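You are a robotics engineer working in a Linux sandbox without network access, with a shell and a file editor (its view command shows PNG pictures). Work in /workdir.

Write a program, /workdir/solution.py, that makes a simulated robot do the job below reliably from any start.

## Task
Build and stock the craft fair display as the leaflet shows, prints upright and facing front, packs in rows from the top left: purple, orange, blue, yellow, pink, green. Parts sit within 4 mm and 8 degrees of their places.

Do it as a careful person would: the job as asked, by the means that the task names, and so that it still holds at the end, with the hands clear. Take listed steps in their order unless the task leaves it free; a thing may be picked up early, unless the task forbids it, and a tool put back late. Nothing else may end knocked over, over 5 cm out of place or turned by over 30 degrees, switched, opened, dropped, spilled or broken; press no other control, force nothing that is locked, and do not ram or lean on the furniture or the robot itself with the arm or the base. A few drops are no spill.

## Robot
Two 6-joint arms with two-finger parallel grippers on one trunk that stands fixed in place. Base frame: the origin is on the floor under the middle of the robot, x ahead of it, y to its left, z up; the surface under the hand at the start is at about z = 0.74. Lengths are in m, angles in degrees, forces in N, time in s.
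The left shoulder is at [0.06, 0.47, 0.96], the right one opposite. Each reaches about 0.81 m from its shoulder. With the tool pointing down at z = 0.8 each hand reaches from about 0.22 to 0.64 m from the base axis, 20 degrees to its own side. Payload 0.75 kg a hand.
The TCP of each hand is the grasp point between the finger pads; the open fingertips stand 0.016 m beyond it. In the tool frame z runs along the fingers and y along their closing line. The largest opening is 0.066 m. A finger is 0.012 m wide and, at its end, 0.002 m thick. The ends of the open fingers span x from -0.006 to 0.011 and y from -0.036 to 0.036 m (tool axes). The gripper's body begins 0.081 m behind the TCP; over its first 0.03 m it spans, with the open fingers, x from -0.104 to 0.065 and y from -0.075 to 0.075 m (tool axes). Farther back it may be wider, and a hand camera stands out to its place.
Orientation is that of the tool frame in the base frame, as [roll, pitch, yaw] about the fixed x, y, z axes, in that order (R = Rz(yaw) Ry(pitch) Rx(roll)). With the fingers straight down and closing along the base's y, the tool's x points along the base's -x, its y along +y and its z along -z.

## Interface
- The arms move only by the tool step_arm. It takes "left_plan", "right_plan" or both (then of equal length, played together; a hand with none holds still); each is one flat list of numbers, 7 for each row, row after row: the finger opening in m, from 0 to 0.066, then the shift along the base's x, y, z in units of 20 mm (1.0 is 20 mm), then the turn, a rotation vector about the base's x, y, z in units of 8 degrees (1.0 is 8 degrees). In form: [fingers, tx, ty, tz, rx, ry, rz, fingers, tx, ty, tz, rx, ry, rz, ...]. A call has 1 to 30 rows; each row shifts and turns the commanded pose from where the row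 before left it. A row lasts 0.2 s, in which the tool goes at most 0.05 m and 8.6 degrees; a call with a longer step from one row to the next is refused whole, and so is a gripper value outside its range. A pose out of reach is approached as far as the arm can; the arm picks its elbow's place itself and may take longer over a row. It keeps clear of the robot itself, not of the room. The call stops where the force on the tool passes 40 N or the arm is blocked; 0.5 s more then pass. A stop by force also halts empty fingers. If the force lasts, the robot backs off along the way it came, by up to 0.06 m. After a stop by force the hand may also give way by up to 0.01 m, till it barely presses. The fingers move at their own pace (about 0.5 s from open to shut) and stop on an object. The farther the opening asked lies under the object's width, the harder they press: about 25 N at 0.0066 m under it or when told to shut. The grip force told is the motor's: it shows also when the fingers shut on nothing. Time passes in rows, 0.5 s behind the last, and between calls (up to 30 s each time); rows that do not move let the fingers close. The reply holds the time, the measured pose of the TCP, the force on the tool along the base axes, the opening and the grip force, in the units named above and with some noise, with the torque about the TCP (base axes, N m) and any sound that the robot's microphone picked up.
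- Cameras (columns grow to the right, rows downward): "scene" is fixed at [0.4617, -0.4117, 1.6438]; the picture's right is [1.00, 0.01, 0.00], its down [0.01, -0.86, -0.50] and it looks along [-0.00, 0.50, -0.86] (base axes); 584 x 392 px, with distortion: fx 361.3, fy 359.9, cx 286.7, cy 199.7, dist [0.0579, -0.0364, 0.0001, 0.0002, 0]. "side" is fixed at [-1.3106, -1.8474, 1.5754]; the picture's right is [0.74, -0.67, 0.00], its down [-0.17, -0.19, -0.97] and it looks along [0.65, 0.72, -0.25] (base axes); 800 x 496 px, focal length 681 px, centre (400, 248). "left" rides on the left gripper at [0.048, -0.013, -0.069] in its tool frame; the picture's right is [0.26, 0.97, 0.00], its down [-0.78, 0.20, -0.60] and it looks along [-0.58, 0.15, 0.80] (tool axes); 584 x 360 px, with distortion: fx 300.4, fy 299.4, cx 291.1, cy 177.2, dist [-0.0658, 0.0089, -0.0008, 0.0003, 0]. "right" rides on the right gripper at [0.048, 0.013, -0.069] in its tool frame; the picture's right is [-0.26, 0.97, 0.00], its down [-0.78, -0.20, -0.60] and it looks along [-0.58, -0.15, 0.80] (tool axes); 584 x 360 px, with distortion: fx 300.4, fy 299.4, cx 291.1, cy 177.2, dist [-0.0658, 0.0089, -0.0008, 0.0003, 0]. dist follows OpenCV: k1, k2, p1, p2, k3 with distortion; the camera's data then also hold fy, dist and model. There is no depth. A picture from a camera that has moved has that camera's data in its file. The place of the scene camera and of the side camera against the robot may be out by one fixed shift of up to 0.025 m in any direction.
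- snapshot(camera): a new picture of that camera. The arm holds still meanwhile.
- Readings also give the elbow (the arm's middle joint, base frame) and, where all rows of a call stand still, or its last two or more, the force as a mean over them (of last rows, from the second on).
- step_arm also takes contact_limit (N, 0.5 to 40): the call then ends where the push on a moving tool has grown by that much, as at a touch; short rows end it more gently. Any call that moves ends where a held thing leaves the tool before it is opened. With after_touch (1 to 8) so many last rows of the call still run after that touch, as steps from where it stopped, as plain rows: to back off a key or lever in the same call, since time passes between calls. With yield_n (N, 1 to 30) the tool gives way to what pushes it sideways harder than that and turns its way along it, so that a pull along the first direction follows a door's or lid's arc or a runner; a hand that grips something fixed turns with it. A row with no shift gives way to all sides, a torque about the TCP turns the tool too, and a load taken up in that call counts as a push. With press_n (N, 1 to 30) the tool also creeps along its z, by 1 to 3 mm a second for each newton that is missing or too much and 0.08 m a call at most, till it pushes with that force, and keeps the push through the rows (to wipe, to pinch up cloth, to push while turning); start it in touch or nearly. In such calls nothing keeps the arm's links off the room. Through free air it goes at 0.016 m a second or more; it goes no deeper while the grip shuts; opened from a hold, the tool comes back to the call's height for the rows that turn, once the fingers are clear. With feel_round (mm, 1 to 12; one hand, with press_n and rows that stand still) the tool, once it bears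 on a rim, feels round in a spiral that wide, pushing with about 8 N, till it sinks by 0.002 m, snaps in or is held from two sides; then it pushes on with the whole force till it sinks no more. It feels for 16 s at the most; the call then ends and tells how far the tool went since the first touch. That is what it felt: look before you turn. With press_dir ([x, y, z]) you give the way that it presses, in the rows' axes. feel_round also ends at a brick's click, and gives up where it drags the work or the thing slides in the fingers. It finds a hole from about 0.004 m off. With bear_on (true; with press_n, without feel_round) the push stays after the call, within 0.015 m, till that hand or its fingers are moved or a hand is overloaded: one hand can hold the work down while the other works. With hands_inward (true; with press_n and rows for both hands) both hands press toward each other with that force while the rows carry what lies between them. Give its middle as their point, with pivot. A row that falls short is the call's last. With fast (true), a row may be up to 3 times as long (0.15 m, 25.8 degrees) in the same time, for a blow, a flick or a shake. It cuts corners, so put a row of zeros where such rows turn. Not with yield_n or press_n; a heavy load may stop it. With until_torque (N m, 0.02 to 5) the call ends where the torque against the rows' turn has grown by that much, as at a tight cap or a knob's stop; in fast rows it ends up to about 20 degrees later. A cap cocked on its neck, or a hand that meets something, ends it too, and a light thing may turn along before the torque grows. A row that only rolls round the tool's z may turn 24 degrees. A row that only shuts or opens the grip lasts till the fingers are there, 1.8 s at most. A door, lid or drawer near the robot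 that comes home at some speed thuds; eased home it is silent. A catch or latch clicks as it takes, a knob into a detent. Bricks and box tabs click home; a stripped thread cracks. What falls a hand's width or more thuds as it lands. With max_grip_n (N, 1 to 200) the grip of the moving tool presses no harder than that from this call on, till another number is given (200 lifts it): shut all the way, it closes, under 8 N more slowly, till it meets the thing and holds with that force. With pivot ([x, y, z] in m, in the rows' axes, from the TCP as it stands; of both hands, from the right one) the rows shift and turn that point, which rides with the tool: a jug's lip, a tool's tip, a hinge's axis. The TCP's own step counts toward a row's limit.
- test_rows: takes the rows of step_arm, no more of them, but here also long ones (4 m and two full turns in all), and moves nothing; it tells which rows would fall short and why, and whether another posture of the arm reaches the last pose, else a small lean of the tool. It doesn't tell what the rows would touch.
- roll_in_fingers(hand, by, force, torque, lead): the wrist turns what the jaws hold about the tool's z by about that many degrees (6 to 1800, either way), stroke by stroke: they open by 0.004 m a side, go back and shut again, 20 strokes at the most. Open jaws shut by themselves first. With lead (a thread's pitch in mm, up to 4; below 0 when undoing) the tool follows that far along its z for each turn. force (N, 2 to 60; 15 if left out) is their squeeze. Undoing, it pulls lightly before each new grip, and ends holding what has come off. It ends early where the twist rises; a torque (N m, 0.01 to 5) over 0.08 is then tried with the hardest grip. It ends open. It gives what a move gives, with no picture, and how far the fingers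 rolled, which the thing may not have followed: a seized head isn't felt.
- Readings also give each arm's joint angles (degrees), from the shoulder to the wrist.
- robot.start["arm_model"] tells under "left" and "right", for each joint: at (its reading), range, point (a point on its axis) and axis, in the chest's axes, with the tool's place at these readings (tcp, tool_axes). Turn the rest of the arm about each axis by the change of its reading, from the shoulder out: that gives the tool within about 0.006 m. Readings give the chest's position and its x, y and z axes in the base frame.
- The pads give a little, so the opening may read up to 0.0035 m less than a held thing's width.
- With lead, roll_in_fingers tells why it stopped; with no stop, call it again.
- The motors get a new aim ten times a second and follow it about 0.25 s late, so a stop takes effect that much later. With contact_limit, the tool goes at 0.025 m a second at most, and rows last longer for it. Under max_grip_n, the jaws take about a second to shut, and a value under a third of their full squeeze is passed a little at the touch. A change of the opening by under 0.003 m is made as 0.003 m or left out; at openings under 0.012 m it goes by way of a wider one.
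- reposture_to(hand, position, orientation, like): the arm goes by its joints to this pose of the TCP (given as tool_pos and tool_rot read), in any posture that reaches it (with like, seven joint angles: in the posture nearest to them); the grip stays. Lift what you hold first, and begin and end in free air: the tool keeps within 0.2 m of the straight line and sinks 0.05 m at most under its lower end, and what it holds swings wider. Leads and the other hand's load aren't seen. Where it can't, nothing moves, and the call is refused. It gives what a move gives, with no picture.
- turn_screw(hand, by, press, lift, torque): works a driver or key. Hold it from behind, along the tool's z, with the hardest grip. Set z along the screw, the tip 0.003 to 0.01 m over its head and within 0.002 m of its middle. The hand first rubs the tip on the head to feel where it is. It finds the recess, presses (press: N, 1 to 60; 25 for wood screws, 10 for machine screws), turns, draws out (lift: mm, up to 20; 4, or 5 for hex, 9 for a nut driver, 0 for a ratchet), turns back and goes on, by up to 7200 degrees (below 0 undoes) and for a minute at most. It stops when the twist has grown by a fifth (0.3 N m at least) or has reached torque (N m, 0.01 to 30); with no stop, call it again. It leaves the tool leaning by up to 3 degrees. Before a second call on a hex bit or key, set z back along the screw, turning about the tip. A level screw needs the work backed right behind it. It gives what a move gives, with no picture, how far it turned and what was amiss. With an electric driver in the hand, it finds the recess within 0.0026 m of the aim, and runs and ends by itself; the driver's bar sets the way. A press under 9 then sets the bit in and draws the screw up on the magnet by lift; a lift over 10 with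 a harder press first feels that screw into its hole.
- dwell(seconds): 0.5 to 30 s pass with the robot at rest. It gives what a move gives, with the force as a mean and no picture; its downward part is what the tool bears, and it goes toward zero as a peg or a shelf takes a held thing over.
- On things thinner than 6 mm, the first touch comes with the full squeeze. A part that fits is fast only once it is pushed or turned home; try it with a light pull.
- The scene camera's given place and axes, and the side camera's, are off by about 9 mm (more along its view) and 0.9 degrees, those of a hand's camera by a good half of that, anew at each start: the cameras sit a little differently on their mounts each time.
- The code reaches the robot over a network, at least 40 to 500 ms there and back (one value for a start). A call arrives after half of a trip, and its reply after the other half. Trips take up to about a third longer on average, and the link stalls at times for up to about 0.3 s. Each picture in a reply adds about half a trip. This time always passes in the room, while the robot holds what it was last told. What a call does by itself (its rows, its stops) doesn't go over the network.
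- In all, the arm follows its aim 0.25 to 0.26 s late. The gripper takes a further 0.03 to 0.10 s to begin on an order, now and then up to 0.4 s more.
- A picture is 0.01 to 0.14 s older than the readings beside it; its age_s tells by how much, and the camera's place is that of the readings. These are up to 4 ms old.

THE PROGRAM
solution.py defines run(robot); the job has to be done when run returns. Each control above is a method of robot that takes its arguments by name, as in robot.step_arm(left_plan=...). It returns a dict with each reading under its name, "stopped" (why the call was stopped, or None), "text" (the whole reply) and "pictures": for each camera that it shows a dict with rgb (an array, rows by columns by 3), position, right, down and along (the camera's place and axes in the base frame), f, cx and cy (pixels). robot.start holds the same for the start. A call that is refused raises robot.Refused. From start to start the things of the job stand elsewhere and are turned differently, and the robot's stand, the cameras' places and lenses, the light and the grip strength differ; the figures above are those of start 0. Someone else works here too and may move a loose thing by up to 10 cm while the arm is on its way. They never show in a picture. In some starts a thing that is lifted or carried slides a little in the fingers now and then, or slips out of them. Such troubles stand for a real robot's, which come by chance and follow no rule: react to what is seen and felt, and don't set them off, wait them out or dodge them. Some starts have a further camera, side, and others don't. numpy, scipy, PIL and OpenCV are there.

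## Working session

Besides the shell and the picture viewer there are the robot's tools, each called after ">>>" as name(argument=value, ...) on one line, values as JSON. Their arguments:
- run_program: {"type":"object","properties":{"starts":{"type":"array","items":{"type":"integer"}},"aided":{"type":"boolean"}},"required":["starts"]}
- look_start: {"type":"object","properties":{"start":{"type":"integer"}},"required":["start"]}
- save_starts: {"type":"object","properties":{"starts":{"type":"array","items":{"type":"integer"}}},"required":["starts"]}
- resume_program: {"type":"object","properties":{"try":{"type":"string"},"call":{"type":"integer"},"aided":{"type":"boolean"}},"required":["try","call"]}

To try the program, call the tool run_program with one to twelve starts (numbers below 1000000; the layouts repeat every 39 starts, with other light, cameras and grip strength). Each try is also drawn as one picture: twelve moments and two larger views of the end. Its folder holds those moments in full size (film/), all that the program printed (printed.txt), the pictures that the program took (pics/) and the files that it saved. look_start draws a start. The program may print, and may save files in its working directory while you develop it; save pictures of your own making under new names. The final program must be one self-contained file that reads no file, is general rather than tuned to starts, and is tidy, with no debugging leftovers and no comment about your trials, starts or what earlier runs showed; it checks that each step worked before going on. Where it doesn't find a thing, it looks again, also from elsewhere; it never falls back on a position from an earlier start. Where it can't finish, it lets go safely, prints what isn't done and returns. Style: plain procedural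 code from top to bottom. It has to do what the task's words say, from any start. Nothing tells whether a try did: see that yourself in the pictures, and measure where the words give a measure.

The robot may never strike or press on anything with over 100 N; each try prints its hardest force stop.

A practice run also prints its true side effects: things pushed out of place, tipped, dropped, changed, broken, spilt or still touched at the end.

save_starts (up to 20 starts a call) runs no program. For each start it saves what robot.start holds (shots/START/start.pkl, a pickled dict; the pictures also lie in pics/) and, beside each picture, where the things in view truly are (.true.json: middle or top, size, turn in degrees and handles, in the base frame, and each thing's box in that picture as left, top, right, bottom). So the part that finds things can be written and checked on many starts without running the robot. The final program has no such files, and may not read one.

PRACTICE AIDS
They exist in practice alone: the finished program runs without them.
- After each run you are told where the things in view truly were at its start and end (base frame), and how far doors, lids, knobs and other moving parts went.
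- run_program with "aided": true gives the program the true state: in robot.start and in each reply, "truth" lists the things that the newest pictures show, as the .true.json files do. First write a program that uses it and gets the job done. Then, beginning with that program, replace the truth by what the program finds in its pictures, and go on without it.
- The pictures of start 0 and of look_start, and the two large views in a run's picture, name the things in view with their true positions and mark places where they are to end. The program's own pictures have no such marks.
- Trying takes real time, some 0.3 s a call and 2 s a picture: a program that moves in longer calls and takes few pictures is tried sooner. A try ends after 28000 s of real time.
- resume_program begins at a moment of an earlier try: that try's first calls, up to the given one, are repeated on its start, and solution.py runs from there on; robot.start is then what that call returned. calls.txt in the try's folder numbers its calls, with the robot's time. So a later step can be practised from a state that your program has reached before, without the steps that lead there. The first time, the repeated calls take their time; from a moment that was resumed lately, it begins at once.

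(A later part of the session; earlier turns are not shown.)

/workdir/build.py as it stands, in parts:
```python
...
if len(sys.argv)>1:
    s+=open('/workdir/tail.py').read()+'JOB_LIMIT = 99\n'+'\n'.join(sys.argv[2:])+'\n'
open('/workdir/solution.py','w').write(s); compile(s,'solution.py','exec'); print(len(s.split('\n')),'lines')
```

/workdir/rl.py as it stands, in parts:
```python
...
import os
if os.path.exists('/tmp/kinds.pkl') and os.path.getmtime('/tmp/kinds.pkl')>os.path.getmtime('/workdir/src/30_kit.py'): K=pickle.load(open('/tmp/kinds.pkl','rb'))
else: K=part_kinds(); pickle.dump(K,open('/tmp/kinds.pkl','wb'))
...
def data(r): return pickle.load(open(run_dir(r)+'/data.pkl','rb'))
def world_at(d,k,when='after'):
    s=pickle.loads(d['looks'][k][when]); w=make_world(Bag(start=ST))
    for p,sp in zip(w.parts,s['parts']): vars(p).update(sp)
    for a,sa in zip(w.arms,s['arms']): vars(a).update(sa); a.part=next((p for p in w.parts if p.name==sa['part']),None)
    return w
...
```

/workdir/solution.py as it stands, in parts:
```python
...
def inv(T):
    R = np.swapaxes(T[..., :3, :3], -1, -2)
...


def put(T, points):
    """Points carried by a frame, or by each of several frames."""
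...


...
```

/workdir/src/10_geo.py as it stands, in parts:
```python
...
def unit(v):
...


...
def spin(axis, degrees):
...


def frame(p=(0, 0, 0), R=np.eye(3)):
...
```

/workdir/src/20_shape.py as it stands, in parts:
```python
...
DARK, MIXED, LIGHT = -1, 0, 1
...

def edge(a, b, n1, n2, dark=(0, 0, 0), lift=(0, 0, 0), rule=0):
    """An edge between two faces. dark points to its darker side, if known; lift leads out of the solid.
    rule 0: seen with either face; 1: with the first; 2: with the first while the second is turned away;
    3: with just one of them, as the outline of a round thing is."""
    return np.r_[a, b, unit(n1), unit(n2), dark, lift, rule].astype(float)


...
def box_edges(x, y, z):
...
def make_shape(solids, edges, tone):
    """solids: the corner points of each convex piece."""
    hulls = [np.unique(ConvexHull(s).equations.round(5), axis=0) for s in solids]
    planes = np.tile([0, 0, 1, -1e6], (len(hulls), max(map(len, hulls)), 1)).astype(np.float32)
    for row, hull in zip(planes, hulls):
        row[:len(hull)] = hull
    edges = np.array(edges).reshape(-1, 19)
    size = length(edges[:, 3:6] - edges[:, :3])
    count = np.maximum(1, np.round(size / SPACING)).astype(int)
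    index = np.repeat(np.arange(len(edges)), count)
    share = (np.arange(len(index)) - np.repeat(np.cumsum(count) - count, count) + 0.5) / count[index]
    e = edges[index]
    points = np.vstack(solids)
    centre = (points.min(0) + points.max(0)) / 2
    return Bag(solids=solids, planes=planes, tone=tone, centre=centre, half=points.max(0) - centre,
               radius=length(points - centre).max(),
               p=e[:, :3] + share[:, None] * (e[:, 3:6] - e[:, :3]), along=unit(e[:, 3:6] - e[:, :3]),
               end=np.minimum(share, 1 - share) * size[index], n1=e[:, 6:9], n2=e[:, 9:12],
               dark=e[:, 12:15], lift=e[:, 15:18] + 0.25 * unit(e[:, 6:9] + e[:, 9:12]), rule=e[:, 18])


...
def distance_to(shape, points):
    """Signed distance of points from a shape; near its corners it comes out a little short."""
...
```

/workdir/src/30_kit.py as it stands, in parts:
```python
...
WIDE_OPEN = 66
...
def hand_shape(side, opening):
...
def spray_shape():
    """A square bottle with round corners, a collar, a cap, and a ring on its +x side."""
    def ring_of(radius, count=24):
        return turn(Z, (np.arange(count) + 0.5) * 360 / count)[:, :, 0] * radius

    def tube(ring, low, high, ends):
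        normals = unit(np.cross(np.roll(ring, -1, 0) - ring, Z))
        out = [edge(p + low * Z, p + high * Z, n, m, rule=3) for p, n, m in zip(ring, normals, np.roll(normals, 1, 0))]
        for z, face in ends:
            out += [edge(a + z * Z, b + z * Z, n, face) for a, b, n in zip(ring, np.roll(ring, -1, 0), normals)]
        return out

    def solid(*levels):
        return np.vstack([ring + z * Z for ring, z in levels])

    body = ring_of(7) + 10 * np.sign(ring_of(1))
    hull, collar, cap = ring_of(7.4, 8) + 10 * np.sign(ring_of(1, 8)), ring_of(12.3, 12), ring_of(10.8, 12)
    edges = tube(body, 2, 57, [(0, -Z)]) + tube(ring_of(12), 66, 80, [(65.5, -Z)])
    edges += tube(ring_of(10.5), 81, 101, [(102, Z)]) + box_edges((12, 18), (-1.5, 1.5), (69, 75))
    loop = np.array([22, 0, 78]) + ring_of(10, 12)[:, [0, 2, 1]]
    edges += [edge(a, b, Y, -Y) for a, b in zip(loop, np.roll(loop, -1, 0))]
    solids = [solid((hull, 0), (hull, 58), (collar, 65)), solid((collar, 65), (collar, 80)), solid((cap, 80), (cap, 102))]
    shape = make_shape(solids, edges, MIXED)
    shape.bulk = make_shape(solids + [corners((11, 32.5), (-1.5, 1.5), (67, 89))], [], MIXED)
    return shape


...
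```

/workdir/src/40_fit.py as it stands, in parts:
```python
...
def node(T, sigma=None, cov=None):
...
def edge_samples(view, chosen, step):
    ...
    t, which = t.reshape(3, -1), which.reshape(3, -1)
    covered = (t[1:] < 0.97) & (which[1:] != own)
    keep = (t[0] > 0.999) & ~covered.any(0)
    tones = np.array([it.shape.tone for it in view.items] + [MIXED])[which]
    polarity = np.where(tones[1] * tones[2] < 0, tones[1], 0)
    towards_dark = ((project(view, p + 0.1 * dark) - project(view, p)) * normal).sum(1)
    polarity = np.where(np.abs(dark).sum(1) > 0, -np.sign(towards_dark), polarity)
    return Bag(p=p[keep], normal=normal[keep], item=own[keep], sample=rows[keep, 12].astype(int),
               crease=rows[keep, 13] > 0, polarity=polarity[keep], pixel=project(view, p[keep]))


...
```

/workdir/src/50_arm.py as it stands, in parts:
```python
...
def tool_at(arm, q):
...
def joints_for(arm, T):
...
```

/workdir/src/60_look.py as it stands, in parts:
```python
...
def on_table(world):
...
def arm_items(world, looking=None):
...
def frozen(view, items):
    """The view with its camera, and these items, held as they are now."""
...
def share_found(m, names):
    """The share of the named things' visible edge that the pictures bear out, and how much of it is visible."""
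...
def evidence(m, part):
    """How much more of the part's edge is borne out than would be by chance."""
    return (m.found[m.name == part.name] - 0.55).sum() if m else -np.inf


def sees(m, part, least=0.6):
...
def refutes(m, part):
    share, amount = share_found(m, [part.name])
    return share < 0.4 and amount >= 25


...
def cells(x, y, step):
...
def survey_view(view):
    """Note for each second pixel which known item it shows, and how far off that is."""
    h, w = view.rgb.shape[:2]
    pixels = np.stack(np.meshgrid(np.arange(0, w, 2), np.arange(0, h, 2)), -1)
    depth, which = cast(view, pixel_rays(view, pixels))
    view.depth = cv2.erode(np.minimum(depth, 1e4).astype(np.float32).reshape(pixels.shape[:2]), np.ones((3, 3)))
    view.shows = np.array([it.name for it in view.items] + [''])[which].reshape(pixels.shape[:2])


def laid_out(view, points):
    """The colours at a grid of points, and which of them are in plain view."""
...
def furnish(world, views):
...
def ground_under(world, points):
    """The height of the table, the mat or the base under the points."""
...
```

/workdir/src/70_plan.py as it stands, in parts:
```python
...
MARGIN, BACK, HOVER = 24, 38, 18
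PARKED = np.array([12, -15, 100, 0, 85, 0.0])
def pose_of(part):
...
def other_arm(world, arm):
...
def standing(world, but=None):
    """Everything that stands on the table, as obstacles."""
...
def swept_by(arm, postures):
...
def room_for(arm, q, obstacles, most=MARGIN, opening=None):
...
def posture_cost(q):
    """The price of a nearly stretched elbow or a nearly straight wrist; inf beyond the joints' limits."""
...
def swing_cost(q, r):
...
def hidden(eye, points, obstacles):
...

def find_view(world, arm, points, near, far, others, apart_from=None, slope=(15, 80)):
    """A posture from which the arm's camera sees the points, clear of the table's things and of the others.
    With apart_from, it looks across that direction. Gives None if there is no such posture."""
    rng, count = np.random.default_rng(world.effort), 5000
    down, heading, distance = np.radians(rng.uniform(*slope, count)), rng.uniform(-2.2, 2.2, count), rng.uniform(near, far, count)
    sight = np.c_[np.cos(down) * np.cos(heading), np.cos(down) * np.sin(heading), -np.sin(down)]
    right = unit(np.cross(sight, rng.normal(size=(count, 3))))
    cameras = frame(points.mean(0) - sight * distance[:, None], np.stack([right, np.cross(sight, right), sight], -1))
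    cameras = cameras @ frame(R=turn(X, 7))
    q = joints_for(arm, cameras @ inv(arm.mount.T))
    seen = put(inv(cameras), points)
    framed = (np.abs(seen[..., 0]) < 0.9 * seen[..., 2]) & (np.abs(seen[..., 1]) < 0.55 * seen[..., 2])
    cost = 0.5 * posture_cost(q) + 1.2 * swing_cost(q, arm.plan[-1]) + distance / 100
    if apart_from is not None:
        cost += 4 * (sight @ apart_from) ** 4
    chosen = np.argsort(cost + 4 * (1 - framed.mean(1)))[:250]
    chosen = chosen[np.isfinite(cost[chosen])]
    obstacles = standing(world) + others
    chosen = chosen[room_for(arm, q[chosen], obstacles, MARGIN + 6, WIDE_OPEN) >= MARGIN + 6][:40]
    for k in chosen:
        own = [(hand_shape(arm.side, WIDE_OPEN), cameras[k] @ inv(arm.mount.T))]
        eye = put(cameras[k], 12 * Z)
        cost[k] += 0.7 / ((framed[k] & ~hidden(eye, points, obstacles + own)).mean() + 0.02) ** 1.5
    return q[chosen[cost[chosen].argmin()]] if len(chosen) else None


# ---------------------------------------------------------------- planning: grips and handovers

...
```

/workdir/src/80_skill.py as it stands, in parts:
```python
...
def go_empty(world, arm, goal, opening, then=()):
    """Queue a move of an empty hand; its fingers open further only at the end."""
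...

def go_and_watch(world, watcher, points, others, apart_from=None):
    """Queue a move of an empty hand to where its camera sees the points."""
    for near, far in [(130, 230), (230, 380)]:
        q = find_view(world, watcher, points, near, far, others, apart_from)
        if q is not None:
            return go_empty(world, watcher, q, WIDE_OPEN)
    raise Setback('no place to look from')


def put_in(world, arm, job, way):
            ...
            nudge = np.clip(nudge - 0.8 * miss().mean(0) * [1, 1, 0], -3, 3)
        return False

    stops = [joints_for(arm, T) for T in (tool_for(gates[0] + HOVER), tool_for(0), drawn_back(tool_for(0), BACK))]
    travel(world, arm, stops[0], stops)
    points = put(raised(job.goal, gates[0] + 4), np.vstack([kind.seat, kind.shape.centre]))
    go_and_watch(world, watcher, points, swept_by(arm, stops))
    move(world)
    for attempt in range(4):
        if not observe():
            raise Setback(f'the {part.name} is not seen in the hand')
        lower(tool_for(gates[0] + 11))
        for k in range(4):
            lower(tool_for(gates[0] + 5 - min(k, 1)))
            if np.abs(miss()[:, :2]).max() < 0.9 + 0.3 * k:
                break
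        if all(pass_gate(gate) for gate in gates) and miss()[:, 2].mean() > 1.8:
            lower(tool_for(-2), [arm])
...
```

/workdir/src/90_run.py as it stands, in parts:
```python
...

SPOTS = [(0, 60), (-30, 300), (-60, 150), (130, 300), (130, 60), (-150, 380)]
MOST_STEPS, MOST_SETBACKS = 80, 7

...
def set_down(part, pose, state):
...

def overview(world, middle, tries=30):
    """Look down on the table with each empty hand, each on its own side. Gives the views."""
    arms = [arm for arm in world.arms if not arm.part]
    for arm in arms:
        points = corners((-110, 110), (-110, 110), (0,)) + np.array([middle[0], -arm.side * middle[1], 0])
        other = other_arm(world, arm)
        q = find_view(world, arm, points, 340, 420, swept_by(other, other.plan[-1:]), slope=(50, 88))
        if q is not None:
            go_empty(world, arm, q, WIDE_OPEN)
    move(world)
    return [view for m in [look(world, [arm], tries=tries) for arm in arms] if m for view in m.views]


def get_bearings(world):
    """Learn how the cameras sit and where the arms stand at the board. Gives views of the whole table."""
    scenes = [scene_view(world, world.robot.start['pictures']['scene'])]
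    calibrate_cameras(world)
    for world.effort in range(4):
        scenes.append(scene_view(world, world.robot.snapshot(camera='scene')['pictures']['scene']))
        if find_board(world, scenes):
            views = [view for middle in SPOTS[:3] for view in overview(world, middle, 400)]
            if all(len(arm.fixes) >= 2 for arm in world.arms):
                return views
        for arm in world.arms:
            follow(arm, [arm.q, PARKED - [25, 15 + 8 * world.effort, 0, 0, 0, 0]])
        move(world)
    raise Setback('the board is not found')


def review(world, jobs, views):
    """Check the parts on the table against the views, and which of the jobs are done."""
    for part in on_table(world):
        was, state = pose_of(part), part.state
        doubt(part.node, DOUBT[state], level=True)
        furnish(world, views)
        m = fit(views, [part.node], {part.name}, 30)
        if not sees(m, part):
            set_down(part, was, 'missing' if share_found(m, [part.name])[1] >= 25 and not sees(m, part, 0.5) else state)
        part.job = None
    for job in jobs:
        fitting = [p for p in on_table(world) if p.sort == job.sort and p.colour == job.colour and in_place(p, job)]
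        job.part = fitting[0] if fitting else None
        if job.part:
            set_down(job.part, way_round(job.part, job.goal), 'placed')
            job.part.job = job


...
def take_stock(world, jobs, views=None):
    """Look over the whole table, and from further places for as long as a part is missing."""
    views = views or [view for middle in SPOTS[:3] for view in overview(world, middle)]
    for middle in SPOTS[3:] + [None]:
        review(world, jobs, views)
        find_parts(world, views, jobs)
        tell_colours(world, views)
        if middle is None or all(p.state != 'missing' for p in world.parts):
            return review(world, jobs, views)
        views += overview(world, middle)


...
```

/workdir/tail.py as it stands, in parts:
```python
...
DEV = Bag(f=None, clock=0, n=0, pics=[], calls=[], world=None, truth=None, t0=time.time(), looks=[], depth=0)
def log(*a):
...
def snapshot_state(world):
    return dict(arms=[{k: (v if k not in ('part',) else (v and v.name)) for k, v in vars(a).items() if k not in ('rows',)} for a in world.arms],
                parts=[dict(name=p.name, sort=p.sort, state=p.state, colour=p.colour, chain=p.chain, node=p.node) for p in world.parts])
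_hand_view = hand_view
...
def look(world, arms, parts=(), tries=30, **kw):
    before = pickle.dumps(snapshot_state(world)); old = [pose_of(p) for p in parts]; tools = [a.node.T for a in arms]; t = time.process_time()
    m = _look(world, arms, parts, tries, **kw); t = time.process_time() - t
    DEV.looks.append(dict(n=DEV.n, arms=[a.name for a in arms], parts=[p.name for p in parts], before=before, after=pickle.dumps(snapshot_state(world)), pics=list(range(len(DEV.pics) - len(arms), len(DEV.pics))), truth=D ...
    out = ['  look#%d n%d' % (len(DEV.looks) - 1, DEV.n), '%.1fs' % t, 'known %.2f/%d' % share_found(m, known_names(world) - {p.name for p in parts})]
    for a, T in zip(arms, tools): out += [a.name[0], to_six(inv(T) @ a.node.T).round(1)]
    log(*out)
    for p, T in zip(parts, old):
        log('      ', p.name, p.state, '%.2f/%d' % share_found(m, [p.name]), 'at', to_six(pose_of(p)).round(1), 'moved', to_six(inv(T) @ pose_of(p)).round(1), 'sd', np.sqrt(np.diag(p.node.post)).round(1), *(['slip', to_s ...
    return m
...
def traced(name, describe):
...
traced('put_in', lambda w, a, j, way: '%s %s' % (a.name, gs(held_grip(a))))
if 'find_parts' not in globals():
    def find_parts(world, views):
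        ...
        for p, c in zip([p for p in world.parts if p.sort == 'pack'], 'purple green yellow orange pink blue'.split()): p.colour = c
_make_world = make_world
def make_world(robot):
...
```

View /workdir/v/m.png

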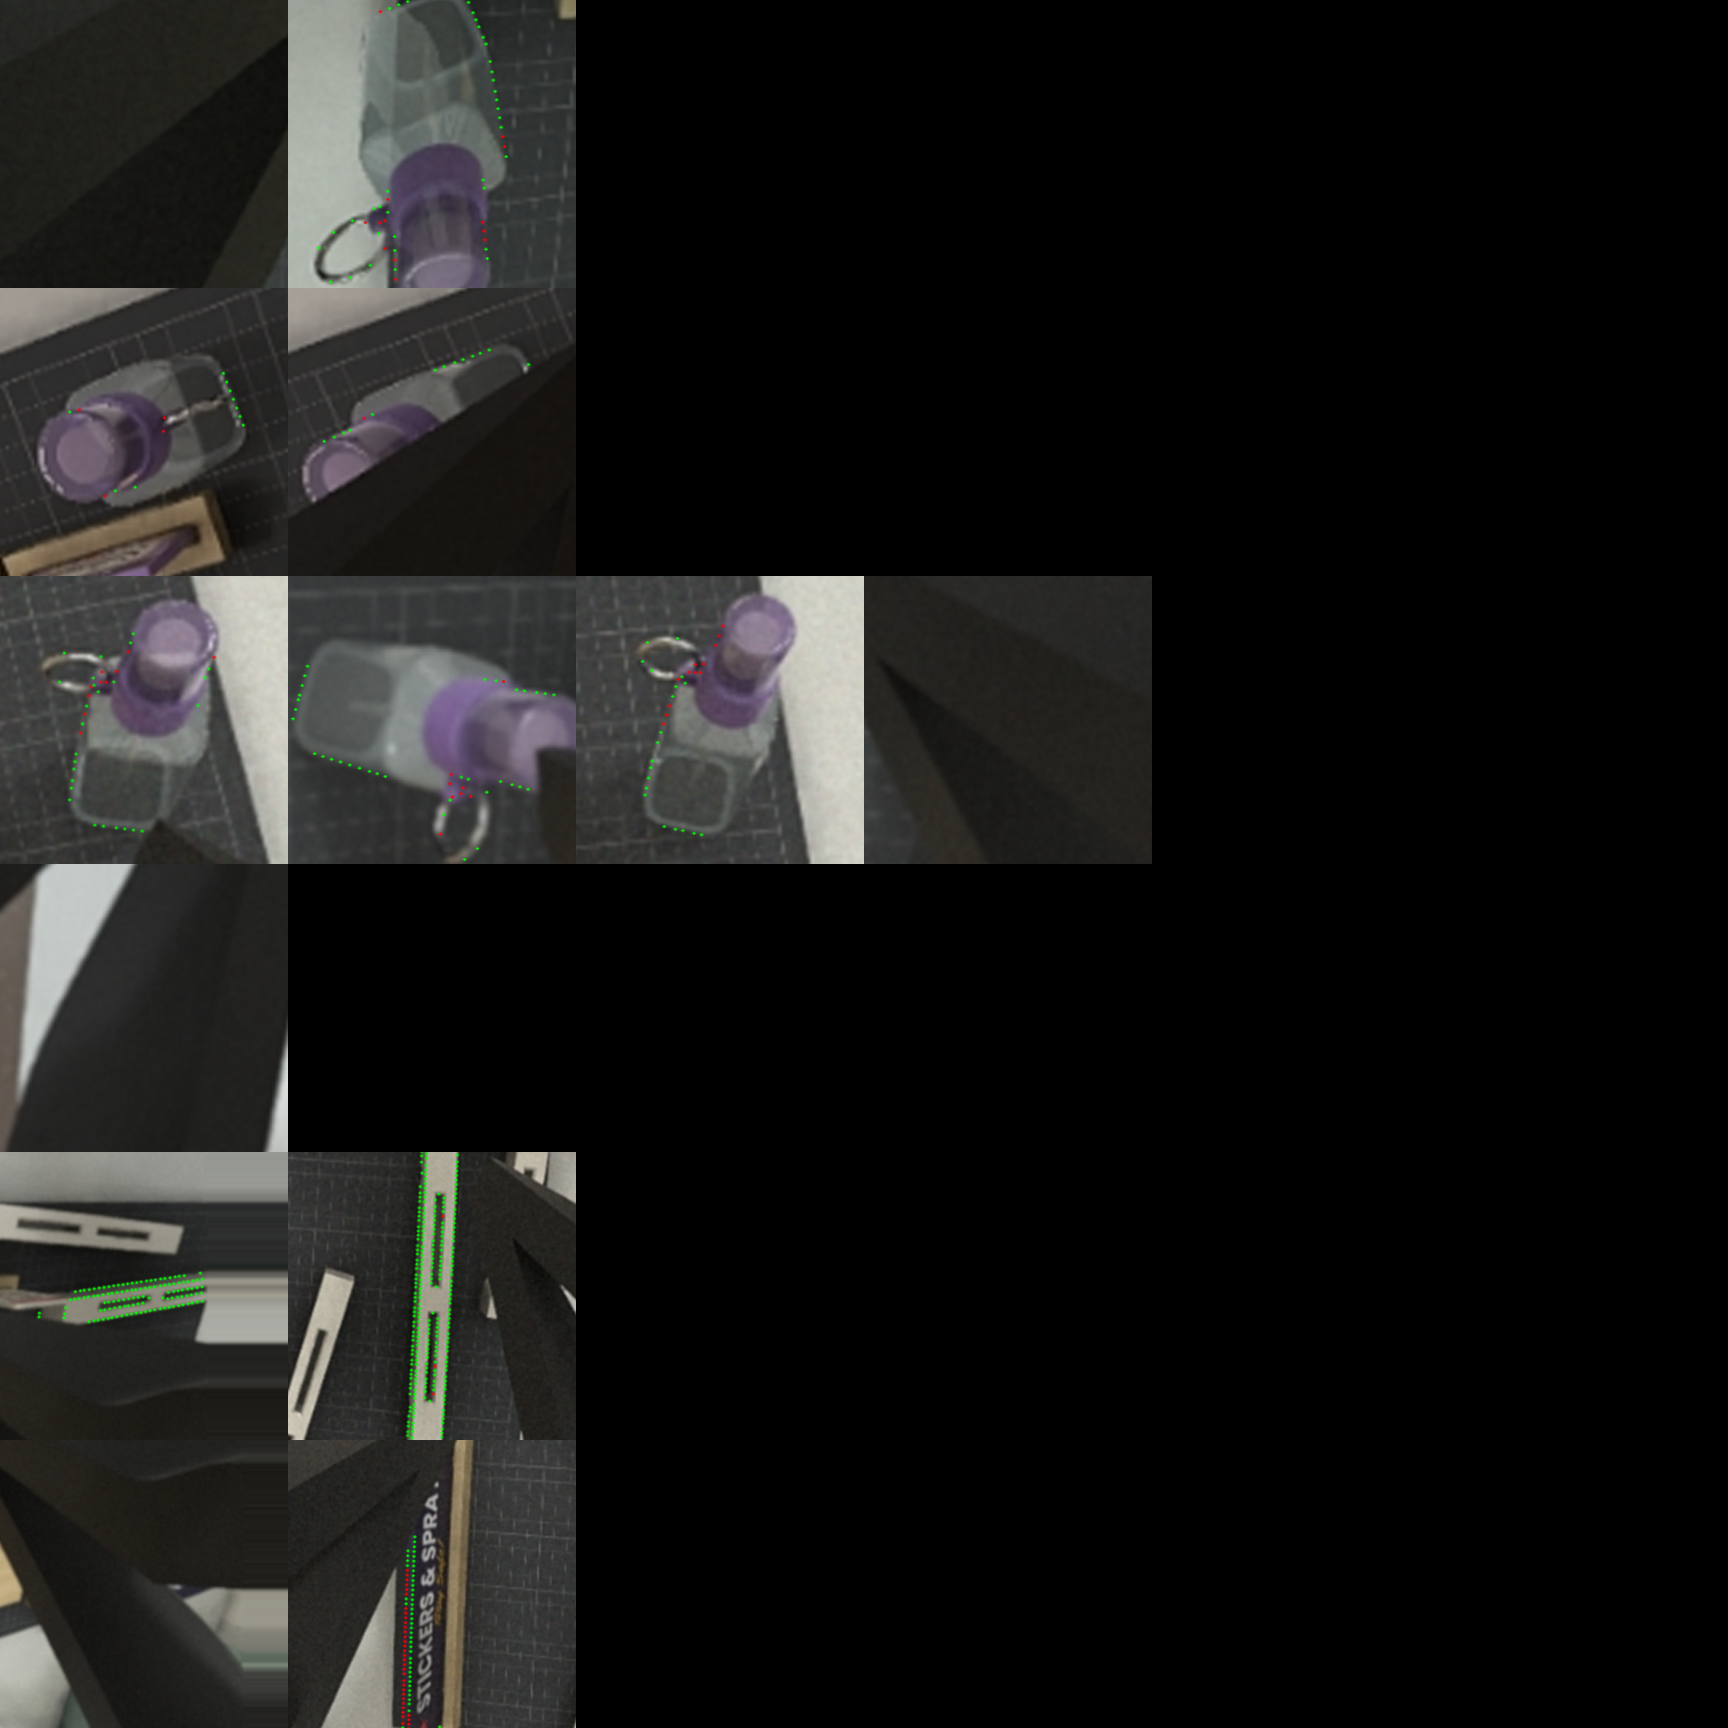

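```bash
cd /workdir; python - <<'E'
def sub(f,a,b,n=1):
    s=open(f).read(); assert s.count(a)>=1,(f,a); open(f,'w').write(s.replace(a,b) if n==0 else s.replace(a,b,n))
f='/workdir/src/20_shape.py'
sub(f,"lift=(0, 0, 0), rule=0):","lift=(0, 0, 0), rule=0, curved=False):")
sub(f,"dark, lift, rule].astype","dark, lift, rule, curved].astype")
sub(f,"reshape(-1, 19)","reshape(-1, 20)")
sub(f,"end=np.minimum(share, 1 - share) * size[index], n1","end=np.minimum(share, 1 - share) * size[index] + 9 * e[:, 19], n1")
f='/workdir/src/30_kit.py'
sub(f,"""        for z, face in ends:
            out += [edge(a + z * Z, b + z * Z, n, face) for a, b, n in zip(ring, np.roll(ring, -1, 0), normals)]""",
"""        for z, lean, rule in ends:
            out += [edge(a + z * Z, b + z * Z, n, n + lean * Z, rule=rule, curved=True)
                    for a, b, n in zip(ring, np.roll(ring, -1, 0), normals)]""")
sub(f,"""    edges = tube(body, 2, 57, [(0, -Z)]) + tube(ring_of(12), 66, 80, [(65.5, -Z)])
    edges += tube(ring_of(10.5), 81, 101, [(102, Z)]) + box_edges((12, 18), (-1.5, 1.5), (69, 75))""",
"""    edges = tube(body, 2, 57, [(0, -99, 0), (58, 1.5, 3)]) + tube(ring_of(12), 66, 80, [(65.5, -99, 0), (80, 99, 3)])
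    edges += tube(ring_of(10.5), 81, 101, [(102, 99, 3)])""")
sub(f,"edge(a, b, Y, -Y) for","edge(a, b, Y, -Y, curved=True) for")
f='/workdir/src/40_fit.py'
sub(f,"crease=rows[keep, 13] > 0,","faint=((rows[:, 13] > 0) | (tones[1] + tones[2] == 2 * DARK))[keep],\n              ")
for g in ('40_fit','60_look'): sub(f'/workdir/src/{g}.py','crease','faint',0)
f='/workdir/src/60_look.py'
sub(f,"    return (m.found[m.name == part.name] - 0.55).sum() if m else -np.inf","    return (m.found - np.where(m.faint, 0.35, 0.5))[m.name == part.name].sum() if m else -np.inf")
sub(f,"    return share < 0.4 and amount >= 25","    return share < (0.45 if part.state == 'loose' else 0.35) and amount >= 25")
f='/workdir/src/70_plan.py'
s=open(f).read(); i=s.index("def find_view("); j=s.index("# ---------------------------------------------------------------- planning: grips")
s=s[:i]+'''def past_fingers(arm, points):
    """Which points, given in the frame of the arm's camera, lie in its picture and clear of its open fingers."""
    rays, eye = cells((-0.95, 0.96), (-0.55, 0.56), 0.025) + Z, arm.mount.T
    clear = ~hidden(put(eye, 12 * Z), put(eye, 300 * rays.reshape(-1, 3)), [(hand_shape(arm.side, WIDE_OPEN), np.eye(4))])
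    clear = np.pad(clear.reshape(rays.shape[:2]), 1)
    index = np.round((points[..., :2] / np.maximum(points[..., 2:], 1) - rays[0, 0, :2]) / 0.025).astype(int) + 1
    index = np.clip(index, 0, np.array(clear.shape) - 1)
    return clear[index[..., 0], index[..., 1]]


def find_view(world, arm, points, near, far, others, slope=(15, 80), wish=0.7):
    """A posture from which the arm's camera sees the points, clear of the table's things and of the others;
    None if there is none. wish is what the sight is worth against the way there."""
    rng, count = np.random.default_rng(world.effort), 5000
    down, heading, distance = np.radians(rng.uniform(*slope, count)), rng.uniform(-2.2, 2.2, count), rng.uniform(near, far, count)
    sight = np.c_[np.cos(down) * np.cos(heading), np.cos(down) * np.sin(heading), -np.sin(down)]
    right = unit(np.cross(sight, rng.normal(size=(count, 3))))
    targets = points.mean(0) + rng.normal(size=(count, 3)) * points.std(0) / 2
    cameras = frame(targets - sight * distance[:, None], np.stack([right, np.cross(sight, right), sight], -1)) @ spin(0, 9)
    q = joints_for(arm, cameras @ inv(arm.mount.T))
    cost = 0.5 * posture_cost(q) + 1.2 * swing_cost(q, arm.plan[-1]) + distance / 100
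    cameras, q, cost = (v[np.isfinite(cost)] for v in (cameras, q, cost))
    framed = past_fingers(arm, put(inv(cameras), points))
    chosen = np.argsort(cost + wish / (framed.mean(1) + 0.02) ** 1.5)[:250]
    obstacles = standing(world) + others
    chosen = chosen[room_for(arm, q[chosen], obstacles, MARGIN + 6, WIDE_OPEN) >= MARGIN + 6][:40]
    for k in chosen:
        cost[k] += wish / ((framed[k] & ~hidden(cameras[k, :3, 3], points, obstacles)).mean() + 0.02) ** 1.5
    return q[chosen[cost[chosen].argmin()]] if len(chosen) else None


'''+s[j:]
open(f,'w').write(s)
f='/workdir/src/80_skill.py'
sub(f,"points, others, apart_from=None):","points, others):")
sub(f,"near, far, others, apart_from)","near, far, others)")
f='/workdir/src/90_run.py'
s=open(f).read(); i=s.index("def overview("); j=s.index("def get_bearings(")
s=s[:i]+'''def overview(world, views, times, reach=0, tries=30):
    """Add views from above till each spot of the mat, and as far as reach around it, is in so many of them."""
    spots = cells((-205 - reach / 4, 160 + reach), (-450 - reach, 460 + reach), 28)
    spots[..., 2] = ground_under(world, spots) + 20
    for step in range(5):
        furnish(world, views)
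        short = (np.full(spots.shape[:2], times) - sum(laid_out(survey_view(view), spots)[1] for view in views)).clip(0)
        short *= np.all([distance_to(shape, put(inv(T), spots)) > 12 for shape, T in standing(world)[3:]], 0)
        arms = []
        for arm in world.arms:
            points = np.repeat(spots.reshape(-1, 3), (short * (spots[..., 1] * arm.side < 0)).ravel(), 0)
            other, world.effort = other_arm(world, arm), world.effort + 1
            if len(points) > 5 * times or (tries > 100 and len(arm.fixes) < 3):
                points = points if len(points) else spots.reshape(-1, 3)
                q = find_view(world, arm, points[::1 + len(points) // 200], 330, 450, swept_by(other, other.plan[-1:]), (50, 90), 3)
                if q is not None:
                    go_empty(world, arm, q, WIDE_OPEN)
                    arms.append(arm)
        if not arms:
            break
        move(world)
        for arm in arms:
            m = look(world, [arm], tries=tries)
            views += m.views if m else []
    return views


'''+s[j:]
s=s.replace("views = [view for middle in SPOTS[:3] for view in overview(world, middle, 400)]","views = overview(world, [], 2, tries=400)")
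s=s.replace("    for world.effort in range(4):\n        scenes","    for attempt in range(4):\n        scenes").replace("15 + 8 * world.effort","15 + 8 * attempt")
s=s.replace("SPOTS = [(0, 60), (-30, 300), (-60, 150), (130, 300), (130, 60), (-150, 380)]\n","")
s=s.replace("""    views = views or [view for middle in SPOTS[:3] for view in overview(world, middle)]
    for middle in SPOTS[3:] + [None]:""","""    views = views or overview(world, [], 1)
    for times in (2, 3, None):""").replace("if middle is None or","if times is None or").replace("        views += overview(world, middle)\n","        overview(world, views, times, 100)\n")
s=s.replace("""        if not sees(m, part):
            set_down(part, was, 'missing' if share_found(m, [part.name])[1] >= 25 and not sees(m, part, 0.5) else state)
""","""        if not sees(m, part):
            set_down(part, was, 'missing' if refutes(m, part) else state)
""")
open(f,'w').write(s)
f='/workdir/src/60_look.py'
sub(f,"[which].reshape(pixels.shape[:2])\n","[which].reshape(pixels.shape[:2])\n    return view\n")

# dev tail
f='/workdir/tail.py'
s=open(f).read(); i=s.index("if 'find_parts' not in globals()"); j=s.index("_make_world = make_world")
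s=s[:i]+'''traced('put_back', lambda w: '')
traced('get_clear', lambda w: '')
_take_stock = take_stock
def take_stock(world, jobs, views=None):
    log('TAKE_STOCK'); t = time.process_time(); _take_stock(world, jobs, views)
    log('  stock %.0fs' % (time.process_time() - t), [(p.name, p.state, p.colour) for p in world.parts if p.state == 'missing' or (p.sort == 'pack' and DEV.n < 60)])
    for p in world.parts:
        if p.state == 'loose' or (p.state == 'placed' and not p.job): log('       ', p.name, p.state, pose_of(p)[:3, 3].round(1), Rotation.from_matrix(pose_of(p)[:3, :3]).as_euler('yxz', degrees=True).round(1))
'''+s[j:]
s=s.replace("    for p, T in zip(parts, old):","    for p in on_table(world):\n        if refutes(m, p): log('       REFUTED', p.name, p.state, '%.2f/%d' % share_found(m, [p.name]))\n    for p, T in zip(parts, old):")
s=s.replace("colour=p.colour, chain","colour=p.colour, home=p.home and Bag(goal=p.home.goal, state=p.home.state, rests_on=[]), chain")
s=s.replace("{k: (v if k not in ('part',) else (v and v.name)) for k, v in vars(a).items() if k not in ('rows',)}","{k: (v if k not in ('part',) else (v and v.name)) for k, v in vars(a).items() if k not in ('rows', 'stated_mounts')}")
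open(f,'w').write(s)
E
cat > d9.py <<'E'
exec(open('d7.py').read().split("if __name__")[0])
# dry run of the overview's choice of views
d=data('013_start0'); w=world_at(d,5); lens=d['pics'][0][3]
for p in w.parts:
    if p.state=='loose': p.state='missing'
for a in w.arms: a.rows=[]; a.plan=[PARKED.copy()]; a.q=PARKED.copy(); a.fixes=[0]*5
def move(w):
    for a in w.arms: print(a.name,len(a.rows),a.plan[-1].round(),end=' '); a.q=a.plan[-1]; a.plan=[a.q]; a.rows=[]; a.node.T=tool_at(a,a.q); a.width=66
    print()
def look(w,arms,tries): a=arms[0]; return Bag(views=[frozen(Bag(rgb=np.zeros((360,584,3),np.float32),lens=lens,chain=[a.node,a.mount]),arm_items(w,a))])
t=time.time(); vs=overview(w,[],2); print(len(vs),time.time()-t)
spots=cells((-205,160),(-450,460),28)+20*Z; furnish(w,vs); print('\n'.join(''.join(map(str,r[::-1])) for r in sum(laid_out(survey_view(v),spots)[1] for v in vs)[::-1]))
E
OMP_NUM_THREADS=1 python d9.py
```

```text
left 27 [-18. -13. 122.  54.  75.  53.] right 27 [ 22. -27. 135.  56.  39.  77.] 
left 13 [-26. -20. 139.  68.  43. 101.] right 4 [ 30. -15. 128.  56.  39.  72.] 
left 7 [-28. -26. 127.  52.  62.  91.] right 13 [ -0.  14.  98.  45.  47. 138.] 
6 1.4956386089324951
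333333333334444454444232222222212
333444333334444565443223233433333
311111111144444566554422321111113
334444444443333555444411100000013
233444444443333555444432113333334
334444444444444666554442203334444
334444444444333665444442201111112
334444444444333445444442303444443
344444444444322444344455555554443
244444444433223444333455555544443
344444444222223444333345554222212
344444433222223444333344433333321
334443221122123444433344333344321
223322221122123444433342223322310
```

```bash
cd /workdir && ls && wc -l src/* && cat build.py tail.py
```

```text
a1.py
a2.py
b1.py
b2.py
ba.py
build.py
c1.py
cams1.pkl
cams2.pkl
d1.py
d2.py
d3.py
d4.py
d5.py
d6.py
d7.py
d8.py
d9.py
dev.py
e1.py
e2.py
e3.py
e4.py
e5.py
f1.py
f2.py
finger.pkl
g1.pkl
g1.py
g2.py
kin0.py
lay.pkl
lay.py
lay2.py
lib0.py
m1.py
m2.py
m3.py
m4.py
m5.py
m6.py
m7.py
mont.py
o1.txt
o2.txt
p1.py
pics
rl.py
runs
s1.py
shots
solution.py
src
start0
t1.py
t2.py
t3.py
tail.py
up.py
v
x_body.py
   83 src/10_geo.py
  154 src/20_shape.py
  198 src/30_kit.py
  229 src/40_fit.py
  212 src/50_arm.py
  349 src/60_look.py
  344 src/70_plan.py
  223 src/80_skill.py
  245 src/90_run.py
 2037 total
import sys,glob
s=''.join(open(f).read() for f in sorted(glob.glob('/workdir/src/*.py')))
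if len(sys.argv)>1:
    s+=open('/workdir/tail.py').read()+'JOB_LIMIT = 99\n'+'\n'.join(sys.argv[2:])+'\n'
open('/workdir/solution.py','w').write(s); compile(s,'solution.py','exec'); print(len(s.split('\n')),'lines')


# ================================================================ DEV TAIL
import pickle, time, os, traceback
np.set_printoptions(precision=2, suppress=True, linewidth=200)
DEV = Bag(f=None, clock=0, n=0, pics=[], calls=[], world=None, truth=None, t0=time.time(), looks=[], depth=0)
def log(*a):
    print('%6.1f' % DEV.clock, *a, file=DEV.f, flush=True)
class Spy:
    def __init__(s, r): s.r, s.start, s.Refused = r, r.start, r.Refused
    def __getattr__(s, name):
        def call(**kw):
            t = time.time(); rep = getattr(s.r, name)(**kw); DEV.n += 1
            DEV.clock = rep.get('clock', DEV.clock); DEV.last = rep
            if 'truth' in rep: DEV.truth = rep['truth']
            DEV.calls.append((name, kw, {k: v for k, v in rep.items() if k != 'pictures'}, time.time() - t))
            if rep.get('stopped'): log('  STOPPED', rep['stopped'], rep['text'][:300])
            for line in rep['text'].split('\n'):
                if 'sound' in line or 'heard' in line: log('  SOUND', line[:200])
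            return rep
        return call
def draw(view, scale=1.5):
    im = cv2.resize(np.clip(view.rgb, 0, 255).astype(np.uint8), None, fx=scale, fy=scale, interpolation=cv2.INTER_CUBIC)
    s = edge_samples(view, [k for k, it in enumerate(view.items) if len(it.shape.p)], 4)
    if len(s.p):
        wh, we = edge_candidates(view, s, 3, 2); ok = (we * np.exp(-.5 * (wh / .5) ** 2)).sum(1) > .1
        for p, o in zip(s.pixel, ok):
            x, y = ((p + .5) * scale - .5); cv2.circle(im, (int(x * 16), int(y * 16)), 14, (0, 255, 0) if o else (255, 0, 0), -1, cv2.LINE_AA, 4)
    return np.ascontiguousarray(im[::-1, ::-1])
def snapshot_state(world):
    return dict(arms=[{k: (v if k not in ('part',) else (v and v.name)) for k, v in vars(a).items() if k not in ('rows', 'stated_mounts')} for a in world.arms],
                parts=[dict(name=p.name, sort=p.sort, state=p.state, colour=p.colour, home=p.home and Bag(goal=p.home.goal, state=p.home.state, rests_on=[]), chain=p.chain, node=p.node) for p in world.parts])
_hand_view = hand_view
def hand_view(world, arm):
    v = _hand_view(world, arm); DEV.pics.append((DEV.n, arm.name, v.rgb.astype(np.uint8), v.lens, arm.q.copy(), arm.width)); return v
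_look = look
def look(world, arms, parts=(), tries=30, **kw):
    before = pickle.dumps(snapshot_state(world)); old = [pose_of(p) for p in parts]; tools = [a.node.T for a in arms]; t = time.process_time()
    m = _look(world, arms, parts, tries, **kw); t = time.process_time() - t
    DEV.looks.append(dict(n=DEV.n, arms=[a.name for a in arms], parts=[p.name for p in parts], before=before, after=pickle.dumps(snapshot_state(world)), pics=list(range(len(DEV.pics) - len(arms), len(DEV.pics))), truth=DEV.truth))
    out = ['  look#%d n%d' % (len(DEV.looks) - 1, DEV.n), '%.1fs' % t, 'known %.2f/%d' % share_found(m, known_names(world) - {p.name for p in parts})]
    for a, T in zip(arms, tools): out += [a.name[0], to_six(inv(T) @ a.node.T).round(1)]
    log(*out)
    for p in on_table(world):
        if refutes(m, p): log('       REFUTED', p.name, p.state, '%.2f/%d' % share_found(m, [p.name]))
    for p, T in zip(parts, old):
        log('      ', p.name, p.state, '%.2f/%d' % share_found(m, [p.name]), 'at', to_six(pose_of(p)).round(1), 'moved', to_six(inv(T) @ pose_of(p)).round(1), 'sd', np.sqrt(np.diag(p.node.post)).round(1), *(['slip', to_six(p.node.T).round(1)] if p.state == 'held' else []))
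    return m
_play = play
def play(world, touching=()):
    want = {a.name: (a.plan[-1], len(a.rows)) for a in world.arms if a.rows}
    r = _play(world, touching)
    for a in world.arms:
        if a.name in want:
            q, n = want[a.name]; T = tool_at(a, q)
            log('    play n%d' % DEV.n, a.name[0], n, 'at', a.node.T[:3, 3].round(1), 'miss', (a.node.T - T)[:3, 3].round(1), 'dq', (a.q - q).round(2), 'w %.1f' % a.width, 'F', np.array(DEV.last[a.name + '_ft_force']))
    return r
def gs(g): T = g.T[0]; return 'w%d p%s a%s c%s' % (g.width[0], put(T, PAD).round().astype(int), T[:3, 2].round(2), T[:3, 0].round(2))
def traced(name, describe):
    f = globals()[name]
    def g(*a, **kw):
        log(name.upper(), describe(*a, **kw), 'real %.0f' % (time.time() - DEV.t0))
        try: return f(*a, **kw)
        except Setback as e: log('SETBACK in', name, e); raise
    globals()[name] = g
traced('do_job', lambda w, j: j.name)
traced('pick_up', lambda w, p: '%s %s cost %.1f %s' % (p.part.name, p.arm.name, p.cost, gs(p.grip)))
traced('hand_over', lambda w, p: '%s at %s' % (gs(p.taken), to_six(p.meeting).round()))
traced('put_in', lambda w, a, j, way: '%s %s' % (a.name, gs(held_grip(a))))
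traced('put_back', lambda w: '')
traced('get_clear', lambda w: '')
_take_stock = take_stock
def take_stock(world, jobs, views=None):
    log('TAKE_STOCK'); t = time.process_time(); _take_stock(world, jobs, views)
    log('  stock %.0fs' % (time.process_time() - t), [(p.name, p.state, p.colour) for p in world.parts if p.state == 'missing' or (p.sort == 'pack' and DEV.n < 60)])
    for p in world.parts:
        if p.state == 'loose' or (p.state == 'placed' and not p.job): log('       ', p.name, p.state, pose_of(p)[:3, 3].round(1), Rotation.from_matrix(pose_of(p)[:3, :3]).as_euler('yxz', degrees=True).round(1))
_make_world = make_world
def make_world(robot):
    DEV.world = _make_world(robot); return DEV.world
_make_jobs = make_jobs
def make_jobs():
    DEV.jobs = _make_jobs()[:JOB_LIMIT]; return DEV.jobs
_run = run
def run(robot):
    DEV.f = open('log.txt', 'w'); DEV.truth0 = DEV.truth = robot.start.get('truth'); DEV.t0 = time.time()
    try: _run(Spy(robot))
    except Exception: print(traceback.format_exc()[-1200:]); log(traceback.format_exc())
    for a in DEV.world.arms: log(a.name, 'errors', a.errors[6:], 'mount', to_six(inv(a.mount.T0) @ a.mount.T), 'board', to_six(a.shoulder @ inv(a.base)))
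    pics = [(n, name, cv2.imencode('.png', rgb)[1], lens, q, w) for n, name, rgb, lens, q, w in DEV.pics]
    pickle.dump(dict(pics=pics, calls=DEV.calls, looks=DEV.looks, truth0=DEV.truth0), open('data.pkl', 'wb'))
    print('sim %.0f s, real %.0f s, cpu %.0f s, from %s, calls %d, done %d' % (DEV.clock, time.time() - DEV.t0, time.process_time(), time.strftime('%H:%M:%S', time.gmtime(DEV.t0)), DEV.n, sum(bool(j.part) for j in DEV.jobs)))
```

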